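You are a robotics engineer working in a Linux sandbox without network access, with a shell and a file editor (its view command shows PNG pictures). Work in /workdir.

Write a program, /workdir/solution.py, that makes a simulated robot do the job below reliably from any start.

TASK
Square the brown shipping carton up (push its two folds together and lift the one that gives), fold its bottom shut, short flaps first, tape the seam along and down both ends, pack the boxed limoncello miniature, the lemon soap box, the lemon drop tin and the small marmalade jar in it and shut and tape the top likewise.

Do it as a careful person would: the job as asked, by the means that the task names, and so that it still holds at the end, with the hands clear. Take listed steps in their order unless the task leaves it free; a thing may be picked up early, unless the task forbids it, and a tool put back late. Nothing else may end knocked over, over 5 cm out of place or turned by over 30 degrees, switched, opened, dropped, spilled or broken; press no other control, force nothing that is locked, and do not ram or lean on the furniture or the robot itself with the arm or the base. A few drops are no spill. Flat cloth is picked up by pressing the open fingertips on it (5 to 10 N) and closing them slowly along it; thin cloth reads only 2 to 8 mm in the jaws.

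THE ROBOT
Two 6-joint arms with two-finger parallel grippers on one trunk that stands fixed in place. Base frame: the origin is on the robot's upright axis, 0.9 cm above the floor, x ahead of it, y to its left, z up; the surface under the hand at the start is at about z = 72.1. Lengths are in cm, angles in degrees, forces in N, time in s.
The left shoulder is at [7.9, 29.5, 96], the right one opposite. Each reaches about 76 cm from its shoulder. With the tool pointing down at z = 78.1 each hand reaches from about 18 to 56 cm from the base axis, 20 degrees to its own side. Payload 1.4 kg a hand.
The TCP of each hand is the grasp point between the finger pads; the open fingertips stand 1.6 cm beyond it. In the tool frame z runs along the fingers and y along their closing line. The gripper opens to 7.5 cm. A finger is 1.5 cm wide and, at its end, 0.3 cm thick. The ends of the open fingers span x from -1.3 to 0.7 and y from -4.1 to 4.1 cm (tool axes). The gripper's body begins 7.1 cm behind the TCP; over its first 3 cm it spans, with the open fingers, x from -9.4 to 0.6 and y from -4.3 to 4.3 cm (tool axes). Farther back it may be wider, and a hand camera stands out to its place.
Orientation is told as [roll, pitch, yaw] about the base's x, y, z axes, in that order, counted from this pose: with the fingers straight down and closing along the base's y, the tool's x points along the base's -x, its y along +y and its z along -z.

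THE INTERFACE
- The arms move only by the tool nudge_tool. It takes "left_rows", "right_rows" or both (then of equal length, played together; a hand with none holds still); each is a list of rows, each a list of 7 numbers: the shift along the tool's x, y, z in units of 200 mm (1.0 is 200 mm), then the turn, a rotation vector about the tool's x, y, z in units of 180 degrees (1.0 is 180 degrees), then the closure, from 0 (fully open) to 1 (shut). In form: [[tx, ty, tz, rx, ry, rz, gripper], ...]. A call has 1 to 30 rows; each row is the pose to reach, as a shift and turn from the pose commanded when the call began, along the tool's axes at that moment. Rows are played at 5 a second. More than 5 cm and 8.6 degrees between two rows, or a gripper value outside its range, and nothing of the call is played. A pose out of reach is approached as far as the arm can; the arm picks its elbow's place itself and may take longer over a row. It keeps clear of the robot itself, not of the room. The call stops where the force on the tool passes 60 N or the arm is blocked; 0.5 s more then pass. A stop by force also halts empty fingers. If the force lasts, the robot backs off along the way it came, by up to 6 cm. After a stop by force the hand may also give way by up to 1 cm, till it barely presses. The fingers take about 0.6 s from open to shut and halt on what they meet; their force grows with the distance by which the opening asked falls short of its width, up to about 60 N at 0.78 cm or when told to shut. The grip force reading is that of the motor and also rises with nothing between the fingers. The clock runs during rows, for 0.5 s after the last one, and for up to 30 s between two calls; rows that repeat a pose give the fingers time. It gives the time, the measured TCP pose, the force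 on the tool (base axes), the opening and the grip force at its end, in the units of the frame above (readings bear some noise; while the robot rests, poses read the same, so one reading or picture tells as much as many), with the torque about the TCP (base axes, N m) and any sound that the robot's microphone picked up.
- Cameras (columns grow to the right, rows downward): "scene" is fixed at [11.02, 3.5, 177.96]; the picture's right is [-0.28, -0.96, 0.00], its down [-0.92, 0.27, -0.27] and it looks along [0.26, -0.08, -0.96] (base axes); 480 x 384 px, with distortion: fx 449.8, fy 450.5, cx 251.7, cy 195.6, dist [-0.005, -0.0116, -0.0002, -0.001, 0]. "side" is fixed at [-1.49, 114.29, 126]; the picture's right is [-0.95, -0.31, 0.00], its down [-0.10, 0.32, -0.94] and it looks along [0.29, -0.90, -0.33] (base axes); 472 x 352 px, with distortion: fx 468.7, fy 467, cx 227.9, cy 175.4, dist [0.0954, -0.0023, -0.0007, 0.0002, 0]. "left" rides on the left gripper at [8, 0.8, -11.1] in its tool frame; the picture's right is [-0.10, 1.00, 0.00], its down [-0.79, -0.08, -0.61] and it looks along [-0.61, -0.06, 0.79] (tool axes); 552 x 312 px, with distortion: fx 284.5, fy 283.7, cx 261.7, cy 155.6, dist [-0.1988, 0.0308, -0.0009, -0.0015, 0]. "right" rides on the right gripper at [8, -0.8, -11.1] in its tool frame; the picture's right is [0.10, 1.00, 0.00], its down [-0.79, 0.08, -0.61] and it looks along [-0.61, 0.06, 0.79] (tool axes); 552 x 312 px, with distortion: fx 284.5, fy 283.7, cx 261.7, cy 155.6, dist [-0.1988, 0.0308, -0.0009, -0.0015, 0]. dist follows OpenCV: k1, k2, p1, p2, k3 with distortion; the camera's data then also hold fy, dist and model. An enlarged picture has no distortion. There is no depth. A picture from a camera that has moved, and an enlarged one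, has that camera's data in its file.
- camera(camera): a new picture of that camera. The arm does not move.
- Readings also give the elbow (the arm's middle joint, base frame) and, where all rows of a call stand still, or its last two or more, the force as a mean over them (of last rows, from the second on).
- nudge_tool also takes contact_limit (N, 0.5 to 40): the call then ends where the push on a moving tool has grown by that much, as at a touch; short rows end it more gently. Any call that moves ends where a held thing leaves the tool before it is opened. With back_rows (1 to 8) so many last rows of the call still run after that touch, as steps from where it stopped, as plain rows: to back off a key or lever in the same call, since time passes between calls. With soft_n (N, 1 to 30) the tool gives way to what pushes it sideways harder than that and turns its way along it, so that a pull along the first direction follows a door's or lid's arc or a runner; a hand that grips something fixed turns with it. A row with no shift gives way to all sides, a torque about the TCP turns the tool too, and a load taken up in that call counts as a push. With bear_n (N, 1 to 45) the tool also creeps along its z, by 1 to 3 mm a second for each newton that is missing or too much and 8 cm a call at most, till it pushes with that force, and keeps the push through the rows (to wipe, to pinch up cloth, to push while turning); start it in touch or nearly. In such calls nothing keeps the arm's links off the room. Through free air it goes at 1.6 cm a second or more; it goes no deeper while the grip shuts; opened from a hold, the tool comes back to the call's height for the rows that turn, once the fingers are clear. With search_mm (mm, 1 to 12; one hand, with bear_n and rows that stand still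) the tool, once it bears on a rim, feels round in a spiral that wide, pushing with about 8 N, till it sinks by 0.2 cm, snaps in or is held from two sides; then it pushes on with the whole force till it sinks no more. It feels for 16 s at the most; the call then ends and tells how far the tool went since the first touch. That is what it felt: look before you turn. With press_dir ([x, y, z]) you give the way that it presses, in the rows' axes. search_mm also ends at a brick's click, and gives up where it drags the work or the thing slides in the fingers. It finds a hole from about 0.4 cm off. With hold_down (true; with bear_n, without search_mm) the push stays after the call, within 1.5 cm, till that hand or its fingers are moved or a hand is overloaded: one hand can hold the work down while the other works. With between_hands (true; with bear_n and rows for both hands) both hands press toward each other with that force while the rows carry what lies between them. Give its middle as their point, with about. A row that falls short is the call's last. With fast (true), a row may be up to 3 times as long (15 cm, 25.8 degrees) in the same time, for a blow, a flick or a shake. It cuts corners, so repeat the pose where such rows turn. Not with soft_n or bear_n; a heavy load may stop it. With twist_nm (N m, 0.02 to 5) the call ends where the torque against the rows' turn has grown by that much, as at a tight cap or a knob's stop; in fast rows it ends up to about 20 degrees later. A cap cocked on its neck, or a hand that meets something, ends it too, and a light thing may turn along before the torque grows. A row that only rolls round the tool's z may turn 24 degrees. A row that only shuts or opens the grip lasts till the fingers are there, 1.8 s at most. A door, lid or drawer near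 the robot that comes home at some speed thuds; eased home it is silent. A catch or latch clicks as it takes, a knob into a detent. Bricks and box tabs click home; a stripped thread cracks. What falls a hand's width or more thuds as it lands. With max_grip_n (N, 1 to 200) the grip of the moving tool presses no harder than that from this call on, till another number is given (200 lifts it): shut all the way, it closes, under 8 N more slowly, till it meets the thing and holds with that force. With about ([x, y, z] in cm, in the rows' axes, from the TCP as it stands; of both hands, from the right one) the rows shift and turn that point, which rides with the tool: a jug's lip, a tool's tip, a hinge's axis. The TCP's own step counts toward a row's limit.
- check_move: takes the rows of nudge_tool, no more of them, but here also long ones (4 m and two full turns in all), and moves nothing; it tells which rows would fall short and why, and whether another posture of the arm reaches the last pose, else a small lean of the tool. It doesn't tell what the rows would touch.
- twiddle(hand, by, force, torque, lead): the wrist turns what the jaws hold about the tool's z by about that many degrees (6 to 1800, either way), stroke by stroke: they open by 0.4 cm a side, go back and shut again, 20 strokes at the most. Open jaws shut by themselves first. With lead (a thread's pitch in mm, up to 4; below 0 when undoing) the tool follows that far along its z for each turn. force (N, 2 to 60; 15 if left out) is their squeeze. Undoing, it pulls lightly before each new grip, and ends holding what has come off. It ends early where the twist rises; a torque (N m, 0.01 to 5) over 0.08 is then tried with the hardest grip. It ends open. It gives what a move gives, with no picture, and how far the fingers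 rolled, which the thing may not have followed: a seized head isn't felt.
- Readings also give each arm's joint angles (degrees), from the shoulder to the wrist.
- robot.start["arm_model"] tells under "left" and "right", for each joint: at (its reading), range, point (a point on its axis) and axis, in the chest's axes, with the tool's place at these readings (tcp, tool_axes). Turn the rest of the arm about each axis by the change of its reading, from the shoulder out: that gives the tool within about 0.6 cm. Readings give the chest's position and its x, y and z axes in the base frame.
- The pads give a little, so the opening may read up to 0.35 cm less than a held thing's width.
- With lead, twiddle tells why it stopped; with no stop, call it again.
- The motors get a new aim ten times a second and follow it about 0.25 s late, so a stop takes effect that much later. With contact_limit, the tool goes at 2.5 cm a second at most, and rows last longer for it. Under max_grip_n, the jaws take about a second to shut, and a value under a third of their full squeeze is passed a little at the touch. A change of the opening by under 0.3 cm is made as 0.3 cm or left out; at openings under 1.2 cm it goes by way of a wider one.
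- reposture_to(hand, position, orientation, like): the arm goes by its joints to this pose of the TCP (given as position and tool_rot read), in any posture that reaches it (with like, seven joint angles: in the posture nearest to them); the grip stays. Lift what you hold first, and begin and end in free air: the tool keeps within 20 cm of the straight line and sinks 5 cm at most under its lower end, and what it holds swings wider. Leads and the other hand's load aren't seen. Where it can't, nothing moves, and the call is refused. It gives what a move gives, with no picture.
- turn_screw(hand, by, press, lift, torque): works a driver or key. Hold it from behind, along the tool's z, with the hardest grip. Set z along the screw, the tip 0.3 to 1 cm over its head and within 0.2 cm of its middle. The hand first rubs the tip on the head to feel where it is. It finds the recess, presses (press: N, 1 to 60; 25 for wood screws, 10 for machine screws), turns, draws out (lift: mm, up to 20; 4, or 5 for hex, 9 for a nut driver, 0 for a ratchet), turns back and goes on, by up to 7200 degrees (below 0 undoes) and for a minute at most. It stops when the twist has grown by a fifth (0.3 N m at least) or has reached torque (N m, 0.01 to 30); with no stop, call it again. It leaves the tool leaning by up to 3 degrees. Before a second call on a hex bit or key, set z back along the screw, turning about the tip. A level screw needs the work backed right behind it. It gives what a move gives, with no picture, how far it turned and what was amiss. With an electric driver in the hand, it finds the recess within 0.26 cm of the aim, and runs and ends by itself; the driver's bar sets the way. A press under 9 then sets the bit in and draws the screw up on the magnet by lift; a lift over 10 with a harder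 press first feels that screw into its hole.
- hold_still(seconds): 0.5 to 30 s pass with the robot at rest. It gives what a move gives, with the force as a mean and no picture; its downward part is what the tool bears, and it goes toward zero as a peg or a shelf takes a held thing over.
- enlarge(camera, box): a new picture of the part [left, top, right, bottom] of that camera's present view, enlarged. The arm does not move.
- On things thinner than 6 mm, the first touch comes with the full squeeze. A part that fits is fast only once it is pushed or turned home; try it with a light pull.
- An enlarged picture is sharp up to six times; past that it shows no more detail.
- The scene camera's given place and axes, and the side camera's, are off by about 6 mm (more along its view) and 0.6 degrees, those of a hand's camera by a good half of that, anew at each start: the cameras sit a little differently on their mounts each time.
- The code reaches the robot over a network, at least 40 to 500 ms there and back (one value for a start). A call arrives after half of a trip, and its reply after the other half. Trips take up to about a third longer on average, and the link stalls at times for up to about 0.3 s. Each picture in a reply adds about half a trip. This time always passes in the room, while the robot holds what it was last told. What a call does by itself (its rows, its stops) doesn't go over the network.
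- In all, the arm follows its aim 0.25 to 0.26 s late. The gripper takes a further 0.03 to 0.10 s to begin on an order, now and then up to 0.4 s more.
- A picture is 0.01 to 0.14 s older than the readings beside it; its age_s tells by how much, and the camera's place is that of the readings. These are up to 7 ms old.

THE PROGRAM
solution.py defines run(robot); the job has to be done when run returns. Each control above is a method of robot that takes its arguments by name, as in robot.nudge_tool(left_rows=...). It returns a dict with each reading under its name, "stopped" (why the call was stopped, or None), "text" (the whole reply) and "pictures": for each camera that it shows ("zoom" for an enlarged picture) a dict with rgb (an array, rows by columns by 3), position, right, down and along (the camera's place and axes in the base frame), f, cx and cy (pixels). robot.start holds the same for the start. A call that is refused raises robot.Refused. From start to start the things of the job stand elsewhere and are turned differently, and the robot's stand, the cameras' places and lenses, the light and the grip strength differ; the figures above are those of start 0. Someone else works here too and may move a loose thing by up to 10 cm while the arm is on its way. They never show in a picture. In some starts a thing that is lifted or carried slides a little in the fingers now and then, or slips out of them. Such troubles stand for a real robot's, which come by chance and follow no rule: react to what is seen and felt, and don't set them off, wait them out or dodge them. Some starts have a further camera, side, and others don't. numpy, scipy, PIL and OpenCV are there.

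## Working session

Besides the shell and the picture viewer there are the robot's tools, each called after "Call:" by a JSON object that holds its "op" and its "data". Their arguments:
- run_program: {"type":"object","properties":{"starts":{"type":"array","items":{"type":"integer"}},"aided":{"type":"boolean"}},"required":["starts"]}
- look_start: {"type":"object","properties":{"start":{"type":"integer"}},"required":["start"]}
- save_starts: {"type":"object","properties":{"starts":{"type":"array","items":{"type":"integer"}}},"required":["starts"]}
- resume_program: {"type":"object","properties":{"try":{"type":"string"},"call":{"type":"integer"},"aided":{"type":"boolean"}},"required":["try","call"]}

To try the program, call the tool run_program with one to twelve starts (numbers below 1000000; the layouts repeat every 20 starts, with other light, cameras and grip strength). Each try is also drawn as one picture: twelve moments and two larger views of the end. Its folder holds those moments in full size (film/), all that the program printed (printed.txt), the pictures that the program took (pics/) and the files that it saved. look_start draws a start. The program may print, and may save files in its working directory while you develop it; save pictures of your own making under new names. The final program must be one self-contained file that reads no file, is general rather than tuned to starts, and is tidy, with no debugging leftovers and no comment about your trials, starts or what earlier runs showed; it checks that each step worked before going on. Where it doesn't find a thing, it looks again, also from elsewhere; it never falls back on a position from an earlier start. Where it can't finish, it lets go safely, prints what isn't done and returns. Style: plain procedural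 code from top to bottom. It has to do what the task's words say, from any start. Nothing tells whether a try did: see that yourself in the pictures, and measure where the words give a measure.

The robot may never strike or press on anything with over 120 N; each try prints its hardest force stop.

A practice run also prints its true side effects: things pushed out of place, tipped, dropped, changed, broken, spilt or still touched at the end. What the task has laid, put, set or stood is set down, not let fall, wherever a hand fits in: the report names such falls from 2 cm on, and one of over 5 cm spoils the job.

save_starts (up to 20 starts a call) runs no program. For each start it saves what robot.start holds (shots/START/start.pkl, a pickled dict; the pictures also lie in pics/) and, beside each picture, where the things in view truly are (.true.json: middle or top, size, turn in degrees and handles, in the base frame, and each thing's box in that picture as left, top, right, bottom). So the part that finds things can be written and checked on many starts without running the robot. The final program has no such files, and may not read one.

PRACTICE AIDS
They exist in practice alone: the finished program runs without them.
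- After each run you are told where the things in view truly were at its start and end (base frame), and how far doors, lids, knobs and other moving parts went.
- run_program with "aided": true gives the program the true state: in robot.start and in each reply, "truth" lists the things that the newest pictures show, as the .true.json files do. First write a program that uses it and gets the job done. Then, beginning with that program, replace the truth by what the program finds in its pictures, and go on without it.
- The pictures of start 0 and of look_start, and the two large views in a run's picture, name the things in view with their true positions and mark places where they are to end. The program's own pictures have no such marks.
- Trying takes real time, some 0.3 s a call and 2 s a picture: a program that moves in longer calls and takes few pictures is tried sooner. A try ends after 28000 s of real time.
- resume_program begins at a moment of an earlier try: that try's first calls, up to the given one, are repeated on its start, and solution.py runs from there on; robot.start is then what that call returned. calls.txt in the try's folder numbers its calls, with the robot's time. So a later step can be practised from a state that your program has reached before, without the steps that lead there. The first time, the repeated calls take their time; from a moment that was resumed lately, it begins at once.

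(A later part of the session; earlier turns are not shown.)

```bash
cd /workdir; wc -l src/*.py exp/all.py tools/*.py; cat exp/all.py; cat src/main.py; cat src/close.py
```

```text
   391 src/base.py
    88 src/close.py
   226 src/dev.py
   109 src/find.py
   365 src/handle.py
    71 src/main.py
   169 src/pack.py
   160 src/plan.py
   191 src/see.py
    94 src/spot.py
   171 src/square.py
   157 src/survey.py
   198 src/tape.py
    10 exp/all.py
    17 tools/aa.py
    13 tools/build.py
    20 tools/cal0.py
    16 tools/cal1.py
    20 tools/cal2.py
    10 tools/cal3.py
     8 tools/cal4.py
    33 tools/dry.py
     5 tools/film.py
    18 tools/fs.py
     9 tools/last.py
     7 tools/lb.py
     7 tools/lc.py
    10 tools/lg.py
    39 tools/lib.py
     8 tools/lq.py
    26 tools/maps.py
    17 tools/mont.py
    22 tools/sc.py
    49 tools/sim.py
    14 tools/stiff.py
    12 tools/sub.py
    11 tools/sv.py
    20 tools/tips.py
     8 tools/tl.py
    16 tools/tv.py
  2835 total
#use base plan see spot find survey square handle tape close pack main dev
whole_job = run
LEGS = True
def run(robot):
    import sys, contextlib
    with open('log.txt', 'w', buffering=1) as f, contextlib.redirect_stdout(f):
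        try: whole_job(robot)
        except Exception as e: print('CRASH', repr(e), whence(e))
    lines = open('log.txt').read().split('\n')
    print('\n'.join(l[:150] for l in lines if l.startswith(('Trouble', 'CRASH', 'Not done', 'The carton'))))
# ---------------------------------------------------------------- the job

def get_ready():
    """Finds all things, and calibrates arms and cameras on the flat carton."""
    see_flat_carton(on_bench((40, -20)), 40, 1)
    survey()
    place_flat_carton(4)
    calibrate()
    survey()
    S['gun home'] = S['poses']['gun']


def let_go():
    """Lays back what the hands hold and takes them clear of everything."""
    for hand in HANDS:
        T = measured(hand)
        away = eased(hand, shifted(T, 3 * UP) @ pose((0, 0, -4))) if clearance(hand, T)[1] < 4 else T
        if S['held'][hand] is None:
            release(hand, gap(hand) + 2, [away])
        else:
            move(speed=6, **{hand: [T, away]})
    park(*(hand for hand in HANDS if S['held'][hand] is None))
    try:
        if S['held']['right'] is not None and 'gun' not in S['things']:
            lay_gun()
        elif any(load is not None for load in S['held'].values()):
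            set_down(*S['taken'])
    except Slipped:
        S['held'] = dict.fromkeys(HANDS)
    park(*HANDS)


def take_stock():
    """Sees how the carton stands after a step was broken off."""
    K = S['carton']
    flaps = [(wall, end) for wall in WALLS for end in ENDS if ENDS[end] * K[2, 1] > 0.9 and S['folds'].get((wall, end), 0) < 75]
    see_carton(spread=2.5, angle_spread=3 if S['folds'] else 30, flaps=flaps)


STEPS = (('find the things', get_ready), ('square the carton', square_up), ('fold the bottom shut', shut_bottom),
         ('tape the bottom', tape_end, 'bottom'), ('pack the goods', pack_goods), ('fold the top shut', shut_top),
         ('tape the top', tape_end, 'top'), ('put the tape gun back', put_gun_back))


def managed(step, *details):
    """Does a step and tells whether it worked."""
    try:
        step(*details)
    except (Failed, S['robot'].Refused) as trouble:
        print('Trouble:', trouble)
        print(whence(trouble)); look()  #dev
        return False
    return True


def run(robot):
    begin(robot)
    dev_begin(robot, STATE)  #dev
    for k, (_, *step) in enumerate(STEPS):
        if k < S.get('step', 0): continue  #dev
        for _ in range(3):
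            if managed(*step):
                break
            if (managed(let_go) or managed(let_go)) and k > 0:
                managed(take_stock)
        else:
            print('Not done:', ', '.join(name for name, *_ in STEPS[k:]))
            return
        S['step'] = k + 1; checkpoint(str(k + 1))  #dev
    managed(let_go)
    print('The carton is packed, and taped at both ends.')
# ---------------------------------------------------------------- shutting an end

def taping_place(end):
    """A place for the carton where the gun has a clear run over it, passing just in front of the left arm that holds it."""
    places = grid_of(range(32, 56), range(-36, -3), (-3, 1))
    away = places[:, :2] - FEET['left'][:2]
    places[:, 2] += np.degrees(np.arctan2(away[:, 1], away[:, 0]))
    merit = roominess(places, np.vstack([STANDING_OUTLINE, (25, 0, 17)]), [0] * len(STANDING_OUTLINE) + [30])
    merit -= np.maximum(np.linalg.norm(away, axis=1) - 60, 0) / 3 + np.linalg.norm((places - (45, -15, -55)) / (12, 12, 20), axis=1)
    stations = [gun_over(end, *place) for place in ((-3 - END_WALL, -4), (-END_WALL, 1), (END_WALL, 1), (END_WALL, -LEG))] + [cutting(end, 26)]
    paths = standing(end, places)[:, None] @ inv(S['carton']) @ stations @ GUN_GRIP
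    return places[choose('right', paths, merit, 4, opening=GUN_HANDLE, boxes=boxes_but('carton', 'gun'), partner=False)[0]]


def free_place(liked, leeway):
    """The place for the carton that is nearest to the liked one and leaves it room."""
    places = liked + grid_of(range(-12, 13), range(-20, 21), range(-12, 13, 4))
    return places[np.argmax(roominess(places) - np.linalg.norm((places - liked) / leeway, axis=1))]


def least_fold(flaps):
    return min(S['folds'].get(flap, 0) for flap in flaps)


def fold_short_flaps(end, angle):
    """Bends the two flaps a little, each by itself, and then pushes both in so far."""
    flaps = [(wall, end) for wall in SHORT]
    for _ in range(5):
        if least_fold(flaps) > resting_angle(angle) - 13:
            return
        upright = [flap for flap in flaps if least_fold([flap]) < 13]
        for flap in upright:
            bend(flap, 60)
        if not upright:
            push_flaps(SHORT, end, angle)
        see_carton(flaps=flaps)
    raise Failed('the short %s flaps do not stay folded' % end)


def fold_long_flaps(end):
    for _ in range(6):
        wall, propped = sorted(LONG, key=lambda w: least_fold([(w, end)]))
        if least_fold([(wall, end)]) > 38:
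            return
        push_flaps(LONG, end, 88, propped)
        see_carton(flaps=[(wall, end), (propped, end)])
    raise Failed('the long %s flaps do not stay folded' % end)


def shut_bottom():
    stand_carton('bottom')
    if least_fold([(wall, 'bottom') for wall in LONG]) < 13:
        shift_carton('bottom', taping_place('bottom'))
        fold_short_flaps('bottom', 118)
        for wall in SHORT:
            crease((wall, 'bottom'), 158)
            see_carton()
    fold_long_flaps('bottom')


def shut_top():
    """The goods leave room to crease only one short flap; the other is held down while the first long flap goes over it."""
    for _ in range(3):
        if least_fold([('front', 'top')]) < 13:
            shift_carton('top', free_place(vec(42, -18, -83), (4, 6, 8)))
            fold_short_flaps('top', 108)
            crease(('right', 'top'), 158)
            see_carton()
            bend_over(('front', 'top'), 52, ('left', 'top'))
            see_carton(flaps=[('front', 'top')])
    if least_fold([('back', 'top')]) < 13:
        shift_carton('top', taping_place('top'))
    fold_long_flaps('top')


def tape_end(end):
    for _ in range(3):
        take_gun()
        heard = tape_seam(end)
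        park('left')
        lay_gun()
        see_carton()
        if not tape_shows(end):
            see_carton(flaps=[(wall, end) for wall in LONG])
        elif heard:
            look_at_legs(end)  #dev
            return
    raise Failed('the tape does not hold the %s shut' % end)
```

```bash
cd /workdir; cat src/handle.py
```

```text
# ---------------------------------------------------------------- turning the carton and folding its flaps

SHORT, LONG = ('left', 'right'), ('front', 'back')
MOST_PUSH, FLAP_GAP, DROOP = 16, 3.5, 7
STANDING_OUTLINE = outline((-LENGTH / 2, -WIDTH / 2), (LENGTH / 2, WIDTH / 2))


def resting(K, angle=90.0, folds=None):
    """The pose, raised or lowered till the carton stands on the bench."""
    lowest = min(at(T, CUBE * half)[:, 2].min() for T, half in panels(K, angle, S['folds'] if folds is None else folds).values())
    return shifted(K, (S['table'] - lowest) * UP)


def standing(end, place):
    """The carton's pose with this end up at a place on the bench, or a stack of them."""
    return bench_pose(place) @ shifted(resting(pose(R=rot((1, 0, 0), 90 * ENDS[end]))), -S['table'] * UP)


def carton_place():
    return vec(*S['carton'][:2, 3], wrap(heading(S['carton'][:3, 0]) + 90) - 90)


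def roominess(places, points=STANDING_OUTLINE, overhang=0):
    """A merit for how free the carton would stand at each of these places."""
    room = room_for(bench_pose(places), points, overhang, 'carton')
    return np.minimum(room, 3) + 3 * np.minimum(room - 1.2, 0)


def fit_carton(view, guess, spread, angle_spread, flaps):
    """How well the carton fits a view when it is about in this state (pose, angle, folds), and its state then."""
    K, angle, folds = guess

    def state(v):
        bent = {**folds, **dict(zip(flaps, v[4:]))}
        return resting(shifted(turned(K, K[:3, 3], UP, v[2]), (*v[:2], 0)), v[3], bent), v[3], bent

    found, share, _ = fit_edges(lambda v: (list(panels(*state(v)).values()), [view['pose']]), [0, 0, 0, angle] + [folds.get(flap, 0) for flap in flaps],
                                [spread, spread, 4 * spread, angle_spread] + [15] * len(flaps), [view], (45, 20, 8, 3, 2))
    return share, state(found)


def agreement(view, state):
    """By how much the carton's edges that show in a view outweigh those that don't."""
    boxes = list(panels(*state).values())
    which, local, normal, cues = edge_marks(view, view['pose'], boxes)
    return (edge_scores(view, project(view, mark_places(boxes, which, local))[0], normal, cues, 1.5).max(1) - 0.42).sum()


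def brownest_place(view, near):
    """The middle of the largest patch of card round a point."""
    hidden = view['hidden'].copy()
    for T, half in boxes_but('carton'):
        paint(hidden, view, at(T, CUBE * (half + 1.5)))
    away = np.linalg.norm((MAP - near)[..., :2], axis=-1)
    seen = (from_above(view, hidden, near[2], 1) == 0) & (MAP @ S['edge'][0] > S['edge'][1]) & (away < 40)
    warmth = from_above(view, view['warmth'], near[2])
    card = np.where(seen, warmth > np.percentile(warmth[seen], 30) + 0.12, 0.1)
    amount = ndimage.gaussian_filter(card, 9 / MAP_CELL) - (away / 100) ** 2
    return MAP.reshape(-1, 3)[amount.argmax()] + near[2] * UP


def see_carton(spread=1.5, angle_spread=2.0, flaps=()):
    """Finds the carton again, first where it should be and then anywhere near, with its squareness and these flaps' angles."""
    park(*HANDS)
    poses, dice = S.pop('tipping', [S['carton']]), np.random.default_rng(0)
    view = look('scene', poses[0][:3, 3], 26)
    keep_sight([view], poses, spread, angle_spread, flaps); tries = 0  #dev
    fits = [fit_carton(view, (K, S['angle'], S['folds']), spread, angle_spread, flaps) for K in poses]
    if max(share for share, _ in fits) < 0.55:
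        middle = brownest_place(look(), poses[0][:3, 3])
        view = look('scene', middle, 26)
        for wide in np.linspace(0, 1, 50) ** 0.5:
            for K in poses:
                K = pose(middle + 2.5 * wide * dice.normal(size=3), rot(UP, 35 * wide * dice.normal()) @ K[:3, :3])
                fits.append(fit_carton(view, (K, S['angle'] + 15 * wide * dice.normal(), S['folds']), 3, angle_spread + 8, flaps))
                tries += 1  #dev
            if max(share for share, _ in fits) > max(0.42, 0.7 - 0.5 * wide):
                break
    share, (K, angle, folds) = max(fits, key=lambda fit: fit[0])
    if share < 0.32:
        raise Failed('the carton is not to be seen')
    for flap in flaps:
        folds[flap] = max((folds[flap], *np.linspace(0, folds[flap] - 12 * np.sign(folds[flap]), 20)),
                          key=lambda a: agreement(view, (K, angle, {**folds, flap: a})) + 3 * (a == folds[flap]))
    note_carton(K, angle, folds)
    dbg_sight(flaps, share, tries)  #dev


def surroundings(states, handled=()):
    """Settings for the clearance of a path along which the carton goes through these states (pose, angle, folds)."""
    shapes = [panels(*state) for state in states]
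    moving = {name: (np.array([shape[name][0] for shape in shapes]), half) for name, (_, half) in shapes[0].items()}
    still = [box for name, thing in S['things'].items() if name != 'carton' for box in thing]
    return {'boxes': still + [box for name, box in moving.items() if name not in handled], 'handled': [moving[name] for name in handled]}


def flap_grips(flap, bent=0.0):
    """Tool poses, in the carton's frame, that hold a flap by its faces, the way out from it and how they are liked."""
    F, half = panels(np.eye(4), S['angle'], {flap: S['folds'].get(flap, 0) + bent})[flap]
    out = vec(0, ENDS[flap[1]], 0)
    return [(F @ placed(out * (FLAP / 2 - 2.8) + (along * (half[0] - 2.5), 0, 0), rot(UP, slant) @ axes(-out, (side, 0, 0))), F[:3, :3] @ out,
             -abs(along) - abs(slant) / 60) for along in np.linspace(-1, 1, 7) for slant in range(-80, 81, 10) for side in (1, -1)]


def carton_way(K, goal, lift):
    """Ten poses from one to the other. To be stood up, the carton is drawn up till it hangs, and then tipped about its lowest edge."""
    if K[2, :3] @ goal[2, :3] > 0.9:
        return [K] + [shifted(between(K, goal, t), lift * UP) for t in np.linspace(0, 1, 8)] + [goal]
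    edge = -np.round(goal[2, :3]) * (HEIGHT / 2 + FLAP * (goal[2, 1] < 0)) - np.round(K[2, :3]) * WIDTH / 2
    swung = pose(R=rot(UP, heading(goal[:3, 0]) - heading(K[:3, 0]))) @ K
    way = []
    for k, (slide, rise) in enumerate(zip((0, 0.12, 0.3, 0.5, 0.7, 0.9, 1, 1, 1, 1), (0, 0, 0.3, 0.6, 1, 1.2, 0.8, 0.3, 0.2, 0))):
        R = between(K, swung, slide)[:3, :3] @ swung[:3, :3].T @ between(swung, goal, k / 9)[:3, :3]
        way.append(shifted(resting(placed((1 - slide) * at(K, edge) + slide * at(goal, edge), R, edge), S['angle']), rise * UP))
    return way


def plan_carry(K, goal, flaps, opening):
    """The best way to take the carton from one pose to another: merit, hand, its path, and the first and last step with shut jaws."""
    tipping, empty = K[2, :3] @ goal[2, :3] < 0.9, all(name in S['poses'] for name in GOODS)
    way = carton_way(K, goal, 3.5 if empty else 1.6)
    scene = surroundings([(T, S['angle'], S['folds']) for T in [K] + way + [goal]])
    G, out, liking = (np.array(part) for part in zip(*(hold for flap in flaps for hold in flap_grips(flap))))
    liking -= np.repeat([1.5 * empty * (wall in SHORT) for wall, _ in flaps], len(G) // len(flaps))
    hanging = np.array([hold[0] for flap in flaps for hold in flap_grips(flap, -DROOP * (empty and not tipping))])
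    exact = np.array(way) @ np.stack([G] + [hanging] * 8 + [G], 1)
    loose = [(a, b) for a in range(4 if abs(K[2, 1]) < 0.5 else 1) for b in (8, 9)] if tipping else [(0, 9)]
    paths = []
    for first, last in loose:
        R = exact[:, np.clip(np.arange(10), first, last), :3, :3]
        held = pose(exact[..., :3, 3] - exact[..., :3, 2] + R[..., 2], R)[:, [0, *range(10), 9]]
        held[:, 0, :3, 3] += 5 * out @ K[:3, :3].T
        held[:, -1, :3, 3] += 4.5 * out @ goal[:3, :3].T
        paths.append(held)
    paths, bonus = np.concatenate(paths), np.concatenate([liking - 0.2 * first - 0.4 * (9 - last) for first, last in loose])
    picks = {hand: choose(hand, paths, bonus, 2, opening=opening, partner=False, **scene) for hand in HANDS}
    hand = max(HANDS, key=lambda h: picks[h][1])
    k, merit = picks[hand]
    return merit, hand, list(paths[k]), *loose[k // len(G)]


def carry_carton(goals, flaps):
    """A hand takes the carton by one of these flaps and sets it down in one of these poses."""
    K, opening = S['carton'], 6.5
    plans = [(*plan_carry(K, resting(goal, S['angle']), flaps, opening), resting(goal, S['angle'])) for goal in goals]
    merit, hand, path, first, last, goal = max(plans, key=lambda plan: plan[0])
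    S['did'] = 'carry %s %.1f %d-%d to %s' % (hand[0], merit, first, last, fm([*goal[:2, 3], heading(goal[:3, 0])], 0))  #dev
    park(other(hand))
    travel(hand, path[0], opening)
    if K[2, :3] @ goal[2, :3] < 0.9:
        S['tipping'] = [goal, K]
    move(speed=6, **{hand: path[1:first + 2]})
    grip(wait=5, **{hand: 0})
    follow(8, **{hand: path[first + 2:10] + path[9:last + 2]})
    release(hand, opening, path[-2:])
    note_carton(goal, S['angle'])
    see_carton(angle_spread=4)


def shift_carton(end, place):
    """Drags the standing carton to a place by one of its upright flaps."""
    for attempt in range(1, 4):
        if np.linalg.norm((carton_place() - place) / (2, 2, 5)) > attempt:
            carry_carton([standing(end, place)], [(wall, end) for wall in WALLS if S['folds'].get((wall, end), 0) < 38])


def gripping(turns, push):
    """Those of the hand rotations in which the pads, and not the smooth edge of the fingers, meet what is pushed this way."""
    return turns[np.abs(turns[:, :, 0] @ push + 0.17) < 0.25]


def lay_carton():
    """Fingertips clasp the end walls off their middle and lift; the carton swings with the left hand and is lowered on to its side."""
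    K = S['carton']
    goal = resting(K @ pose(R=rot((1, 0, 0), -90)) @ pose((0, -2, 0)))
    upper, axis = np.sign(goal[2, 2]), K[:3, 0]
    edge, grasp = vec(0, HEIGHT / 2 + FLAP, -upper * WIDTH / 2), vec(0, -1, upper * 4.8)
    stages = np.array([(0, 0, 0, 3), (0, 0, 0, 0), (0.2, 0.2, 0.8, 0), (0.5, 0.8, 1.5, 0), (0.7, 1, 2, 0), (0.85, 1, 1, 0), (1, 1, -0.3, 0), (1, 1, 0, 3)])
    way = [placed((1 - slide) * at(K, edge) + slide * at(goal, edge) + rise * UP, between(K, goal, turn)[:3, :3], edge) for turn, slide, rise, _ in stages]
    turns = slanted(range(0, 360, 10), range(20, 90, 7), range(0, 360, 12))
    rolls = np.array([rot(UP, np.sign(rotvec(goal[:3, :3] @ K[:3, :3].T) @ axis) * 110 * turn) for turn in stages[:, 0]])
    turns = {'left': turns[turns[:, :, 2] @ axis > 0.91][:, None] @ rolls, 'right': gripping(turns, -axis)[:, None]}
    points = {hand: np.array([at(T, grasp - (SIDE[hand] * (LENGTH / 2 + off), 0, 0)) for T, off in zip(way, stages[:, 3])]) for hand in HANDS}
    paths = choose_pair({hand: pose(points[hand] - turns[hand] @ TIP, turns[hand]) for hand in HANDS},
                        {hand: 4 * SIDE[hand] * turns[hand][:, 0, :, 2] @ axis for hand in HANDS},
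                        opening=0.1, touching=True, **surroundings([(T, S['angle'], S['folds']) for T in way]))
    for hand in HANDS:
        travel(hand, paths[hand][0], 0.1)
    S['tipping'] = [goal, K]
    clasp = {hand: [pressing(hand, T, (7 * SIDE[hand] * axis, TIP)) for T in paths[hand]] for hand in HANDS}
    move(speed=4, wait=2, **{hand: [paths[hand][1], clasp[hand][1]] for hand in HANDS})
    miss = dict.fromkeys(HANDS, np.zeros(3))
    for k in (2, 2, 3, 3, 4, 5, 6):
        move(speed=5, turn_speed=20, **{hand: shifted(clasp[hand][k], miss[hand] * (k < 6)) for hand in HANDS})
        for hand in HANDS:
            short = points[hand][k] - at(measured(hand), TIP)
            miss[hand] = np.clip(miss[hand] + 0.7 * (short - axis * (short @ axis)), -2, 2)
    move(speed=5, **{hand: list(paths[hand][-2:]) for hand in HANDS})
    note_carton(goal, S['angle'])
    see_carton()


def stand_carton(end):
    """Turns the carton till it stands with this end up."""
    for _ in range(6):
        K = S['carton']
        if ENDS[end] * K[2, 1] > 0.9:
            return
        if ENDS[end] * K[2, 1] < -0.9:
            lay_carton()
            continue
        goals = []
        for turn in (-15, 0, 15):
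            shifts = grid_of(range(-8, 9, 2), range(-8, 9, 2), turn)
            merit = roominess(carton_place() + shifts) - np.linalg.norm(shifts[:, :2], axis=1) / 4
            goals.append(standing(end, carton_place() + shifts[merit.argmax()]))
        carry_carton(goals, [('back' if K[2, 2] > 0 else 'front', end)])
    raise Failed('the carton does not stand with its %s up' % end)


def flap_point(flap, angle, along, radius, side=1.0):
    """A point just off the outer face (with side -1, the inner one) of a flap that stands at this angle."""
    return at(panels(S['carton'], S['angle'], {flap: angle})[flap][0], (along, ENDS[flap[1]] * (radius - FLAP / 2), -0.48 * side))


def best_hand(paths, bonus=0.0, enough=2.0, hands=HANDS, **settings):
    """The hand that can best follow one of these paths, and that path's number; the other hand is parked."""
    picks = {hand: choose(hand, np.array(paths), bonus, enough, partner=False, **settings) for hand in hands}
    hand = max(hands, key=lambda h: picks[h][1])
    park(other(hand))
    return hand, picks[hand][0]


def with_flap(flap, angle):
    return S['carton'], S['angle'], {**S['folds'], flap: angle}


def bend_paths(flap, angle):
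    """The ways for a hand to take a flap and bend it, how they are liked, and the carton's states along them."""
    now, rest = S['folds'].get(flap, 0.0), resting_angle(angle)
    states = [with_flap(flap, a) for a in (now, *np.linspace(now, angle, 5), rest, rest)]
    turns = [panels(*state)[flap][0] @ inv(panels(*states[0])[flap][0]) @ S['carton'] for state in states]
    grips = flap_grips(flap)
    paths = [[T @ shifted(G, 4.5 * out * (k in (0, 7))) for k, T in enumerate(turns)] for G, out, _ in grips]
    return np.array(paths), np.array([liking / 3 for _, _, liking in grips]), states


def bend_along(hand, path):
    travel(hand, path[0], FLAP_GAP)
    move(speed=6, **{hand: path[1]})
    grip(wait=5, **{hand: 0})
    move(speed=6, turn_speed=25, wait=2, **{hand: list(path[2:6])})
    shot(None, 16); S['did'] = 'bend'  #dev
    move(speed=6, turn_speed=25, **{hand: path[6]})
    grip(**{hand: FLAP_GAP})
    move(speed=8, **{hand: path[7]})


def bend(flap, angle):
    """A hand takes a flap by its faces and turns it about its crease."""
    paths, bonus, states = bend_paths(flap, angle)
    hand, k = best_hand(paths, bonus, opening=FLAP_GAP, **surroundings(states))
    bend_along(hand, paths[k])
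    note_carton(*states[-1])
    park(hand)


def bend_over(flap, angle, short):
    """The left hand pushes a short flap level and holds it there, while the right hand bends a long flap over it."""
    now, places = S['folds'][short], (-2, 0, 2)
    note_carton(*with_flap(short, 95))
    paths, bonus, states = bend_paths(flap, angle)
    turns = slanted(range(0, 360, 15), (16, 24, 32, 40, 48), range(0, 360, 20))
    pins = np.concatenate([placed([flap_point(short, 95, along, 4.8)] * len(states), turns) for along in places])
    pair = choose_pair({'left': pins, 'right': paths}, {'left': -2 * pins[:, 0, 2, 2], 'right': bonus}, opening=FLAP_GAP, touching=True,
                       **surroundings(states, [short]))
    along = at(inv(panels(S['carton'], S['angle'])[short][0]) @ pair['left'][0], TIP)[0]
    way = placed([flap_point(short, a, along, 4.8) for a in np.linspace(now - 20, 100, 8)], pair['left'][0, :3, :3])
    note_carton(*with_flap(short, now))
    travel('left', way[0], 0.1)
    follow(left=way[1:])
    note_carton(*states[0])
    bend_along('right', pair['right'])
    note_carton(*states[-1])
    park('right')
    move(speed=5, left=[way[-3], way[-3] @ pose((0, 0, -8))])
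    note_carton(*with_flap(short, 84))
    park('left')


def resting_angle(angle):
    """How far a flap stays bent after it has been bent so far."""
    return 0.6 * angle - 5 * np.sign(angle)


def freeing(flap):
    """The way to push a short flap whose corner jams on a long wall because the carton is a little askew."""
    return S['carton'][:3, 2] * np.sign(90 - S['angle']) * {'left': 1, 'right': -1}.get(flap[0], 0)


def push_flaps(walls, end, angle, propped=None):
    """The closed fingers of both hands push two opposite flaps in or out, or one of them while the other's wall is propped."""
    walls, sense = dict(zip(HANDS, sorted(walls, key=lambda wall: -panels(S['carton'])[wall][0][1, 3]))), np.sign(angle)
    now = {hand: S['folds'].get((wall, end), 0.0) for hand, wall in walls.items()}
    flaps = {hand: (wall, end) for hand, wall in walls.items() if wall != propped}

    def points(hand, first, last, count, side=sense):
        if hand not in flaps:
            return [flap_point((propped, end), 0, 0, -2, side * (1 if count > 1 else 5))] * count
        return [flap_point(flaps[hand], a, 0, np.interp(a, (-10, 10, 60, 95), (4.8, 5.8, 5.8, 4.8)), side) for a in np.linspace(first, last, count)]

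    states = [(S['carton'], S['angle'], {**S['folds'], **{flap: now[hand] + t * (angle - now[hand]) for hand, flap in flaps.items()}})
              for t in (0, *np.linspace(0, 1, 6))]
    turns = slanted(range(0, 360, 15), (8, 16, 24, 32, 40, 48, 56, 64), range(0, 360, 20))
    paths = {hand: placed(points(hand, now[hand] - 22 * sense, 0, 1) + points(hand, now[hand], angle, 6), turns) for hand in HANDS}
    paths = choose_pair(paths, dict.fromkeys(HANDS, -2 * turns[:, 2, 2]), opening=0.1, touching=True, **surroundings(states, flaps.values()))
    for hand in HANDS:
        travel(hand, paths[hand][0], 0.1)
    count, push, k = 5 + int(max(abs(angle - now[hand]) for hand in flaps) / 9), dict.fromkeys(flaps, 0.0), 0
    ways, behind = ({hand: points(hand, now[hand] - 10 * sense, angle, count, side) for hand in HANDS} for side in (sense, 0))
    while k < count + 2:
        i = min(k, count - 1)
        ahead = {hand: unit(behind[hand][i] - ways[hand][i]) for hand in flaps}
        forces = {hand: push[hand] * ahead[hand] + np.clip(1.5 * push[hand] - 9, 0, 10) * freeing(flaps[hand]) for hand in flaps}
        forces = {hand: forces[hand] if hand in flaps else forces[other(hand)] * (-1, -1, 0) for hand in HANDS}
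        move(speed=6, **{hand: pressing(hand, placed(ways[hand][i], paths[hand][0, :3, :3]), (forces[hand], TIP)) for hand in HANDS})
        short = {hand: (ways[hand][i] - at(measured(hand), TIP)) @ ahead[hand] for hand in flaps}
        k += all(short[hand] < 0.7 or push[hand] == MOST_PUSH for hand in flaps)
        push = {hand: np.clip(push[hand] + 2.5 * short[hand], 0, MOST_PUSH) for hand in flaps}
    shot(seam_point(end, 0, 3), 16); S['did'] = 'pair %s' % fm(list(push.values()), 0)  #dev
    move(speed=8, **{hand: list(placed(points(hand, angle, resting_angle(angle) - 20 * sense, 8), paths[hand][0, :3, :3]))
                     if hand in flaps else paths[hand][0] for hand in HANDS})
    note_carton(S['carton'], S['angle'], {**S['folds'], **dict.fromkeys(flaps.values(), resting_angle(angle))})
    park(*HANDS)


def crease(flap, angle):
    """The open jaws go down over a bent flap and its wall and press the two together."""
    now, radius = S['folds'][flap], 4.6
    angles = [now - 25, now, 100, 125]
    inward = panels(S['carton'], S['angle'])[flap[0]][0][:3, 2]
    paths, spots, bonus = [], [], []
    for side in (1, -1):
        for along in (-4.5, -3, -1.5, 0, 1.5, 3, 4.5):
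            for tilt in range(-30, 31, 5):
                for lean in (-8, 0, 8):
                    R = axes(-UP, np.cross(UP, side * inward)) @ rot((1, 0, 0), lean) @ rot((0, 1, 0), tilt)
                    spots.append((side, along))
                    paths.append(placed([flap_point(flap, a, along, radius) for a in angles], R, TIP + (0, side * 3.9, 0)))
                    bonus.append(-abs(tilt) / 30 - abs(lean) / 10)
    hand, k = best_hand(paths, np.array(bonus), opening=FULL_GAP, touching=True, **surroundings([with_flap(flap, max(a, now)) for a in angles], [flap]))
    path, (side, along) = list(paths[k]), spots[k]
    travel(hand, path[0], FULL_GAP)
    move(speed=4, **{hand: [pressing(hand, T, (-5 * (a > now) * UP, TIP)) for T, a in zip(path[1:], angles[1:])]})
    opening = radius * math.sin(math.radians(angle)) + BOARD
    T = placed(flap_point(flap, angle, along, radius, 0.4), path[0][:3, :3], TIP + (0, side * opening / 2, 0))
    move(speed=3, gaps={hand: opening}, wait=4, **{hand: pressing(hand, T, (-4 * UP, TIP))})
    shot(None, 16); S['did'] = 'crease %s %.1f/%.1f' % (hand[0], gap(hand), opening)  #dev
    move(speed=3, gaps={hand: FULL_GAP}, **{hand: path[-1]})
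    move(speed=8, **{hand: shifted(path[-1], 10 * UP)})
    note_carton(*with_flap(flap, resting_angle(angle)))


def seam_point(end, along, rise=0.0):
    return at(S['carton'], (along, ENDS[end] * (HEIGHT / 2 + BOARD / 2 + rise), 0))
```

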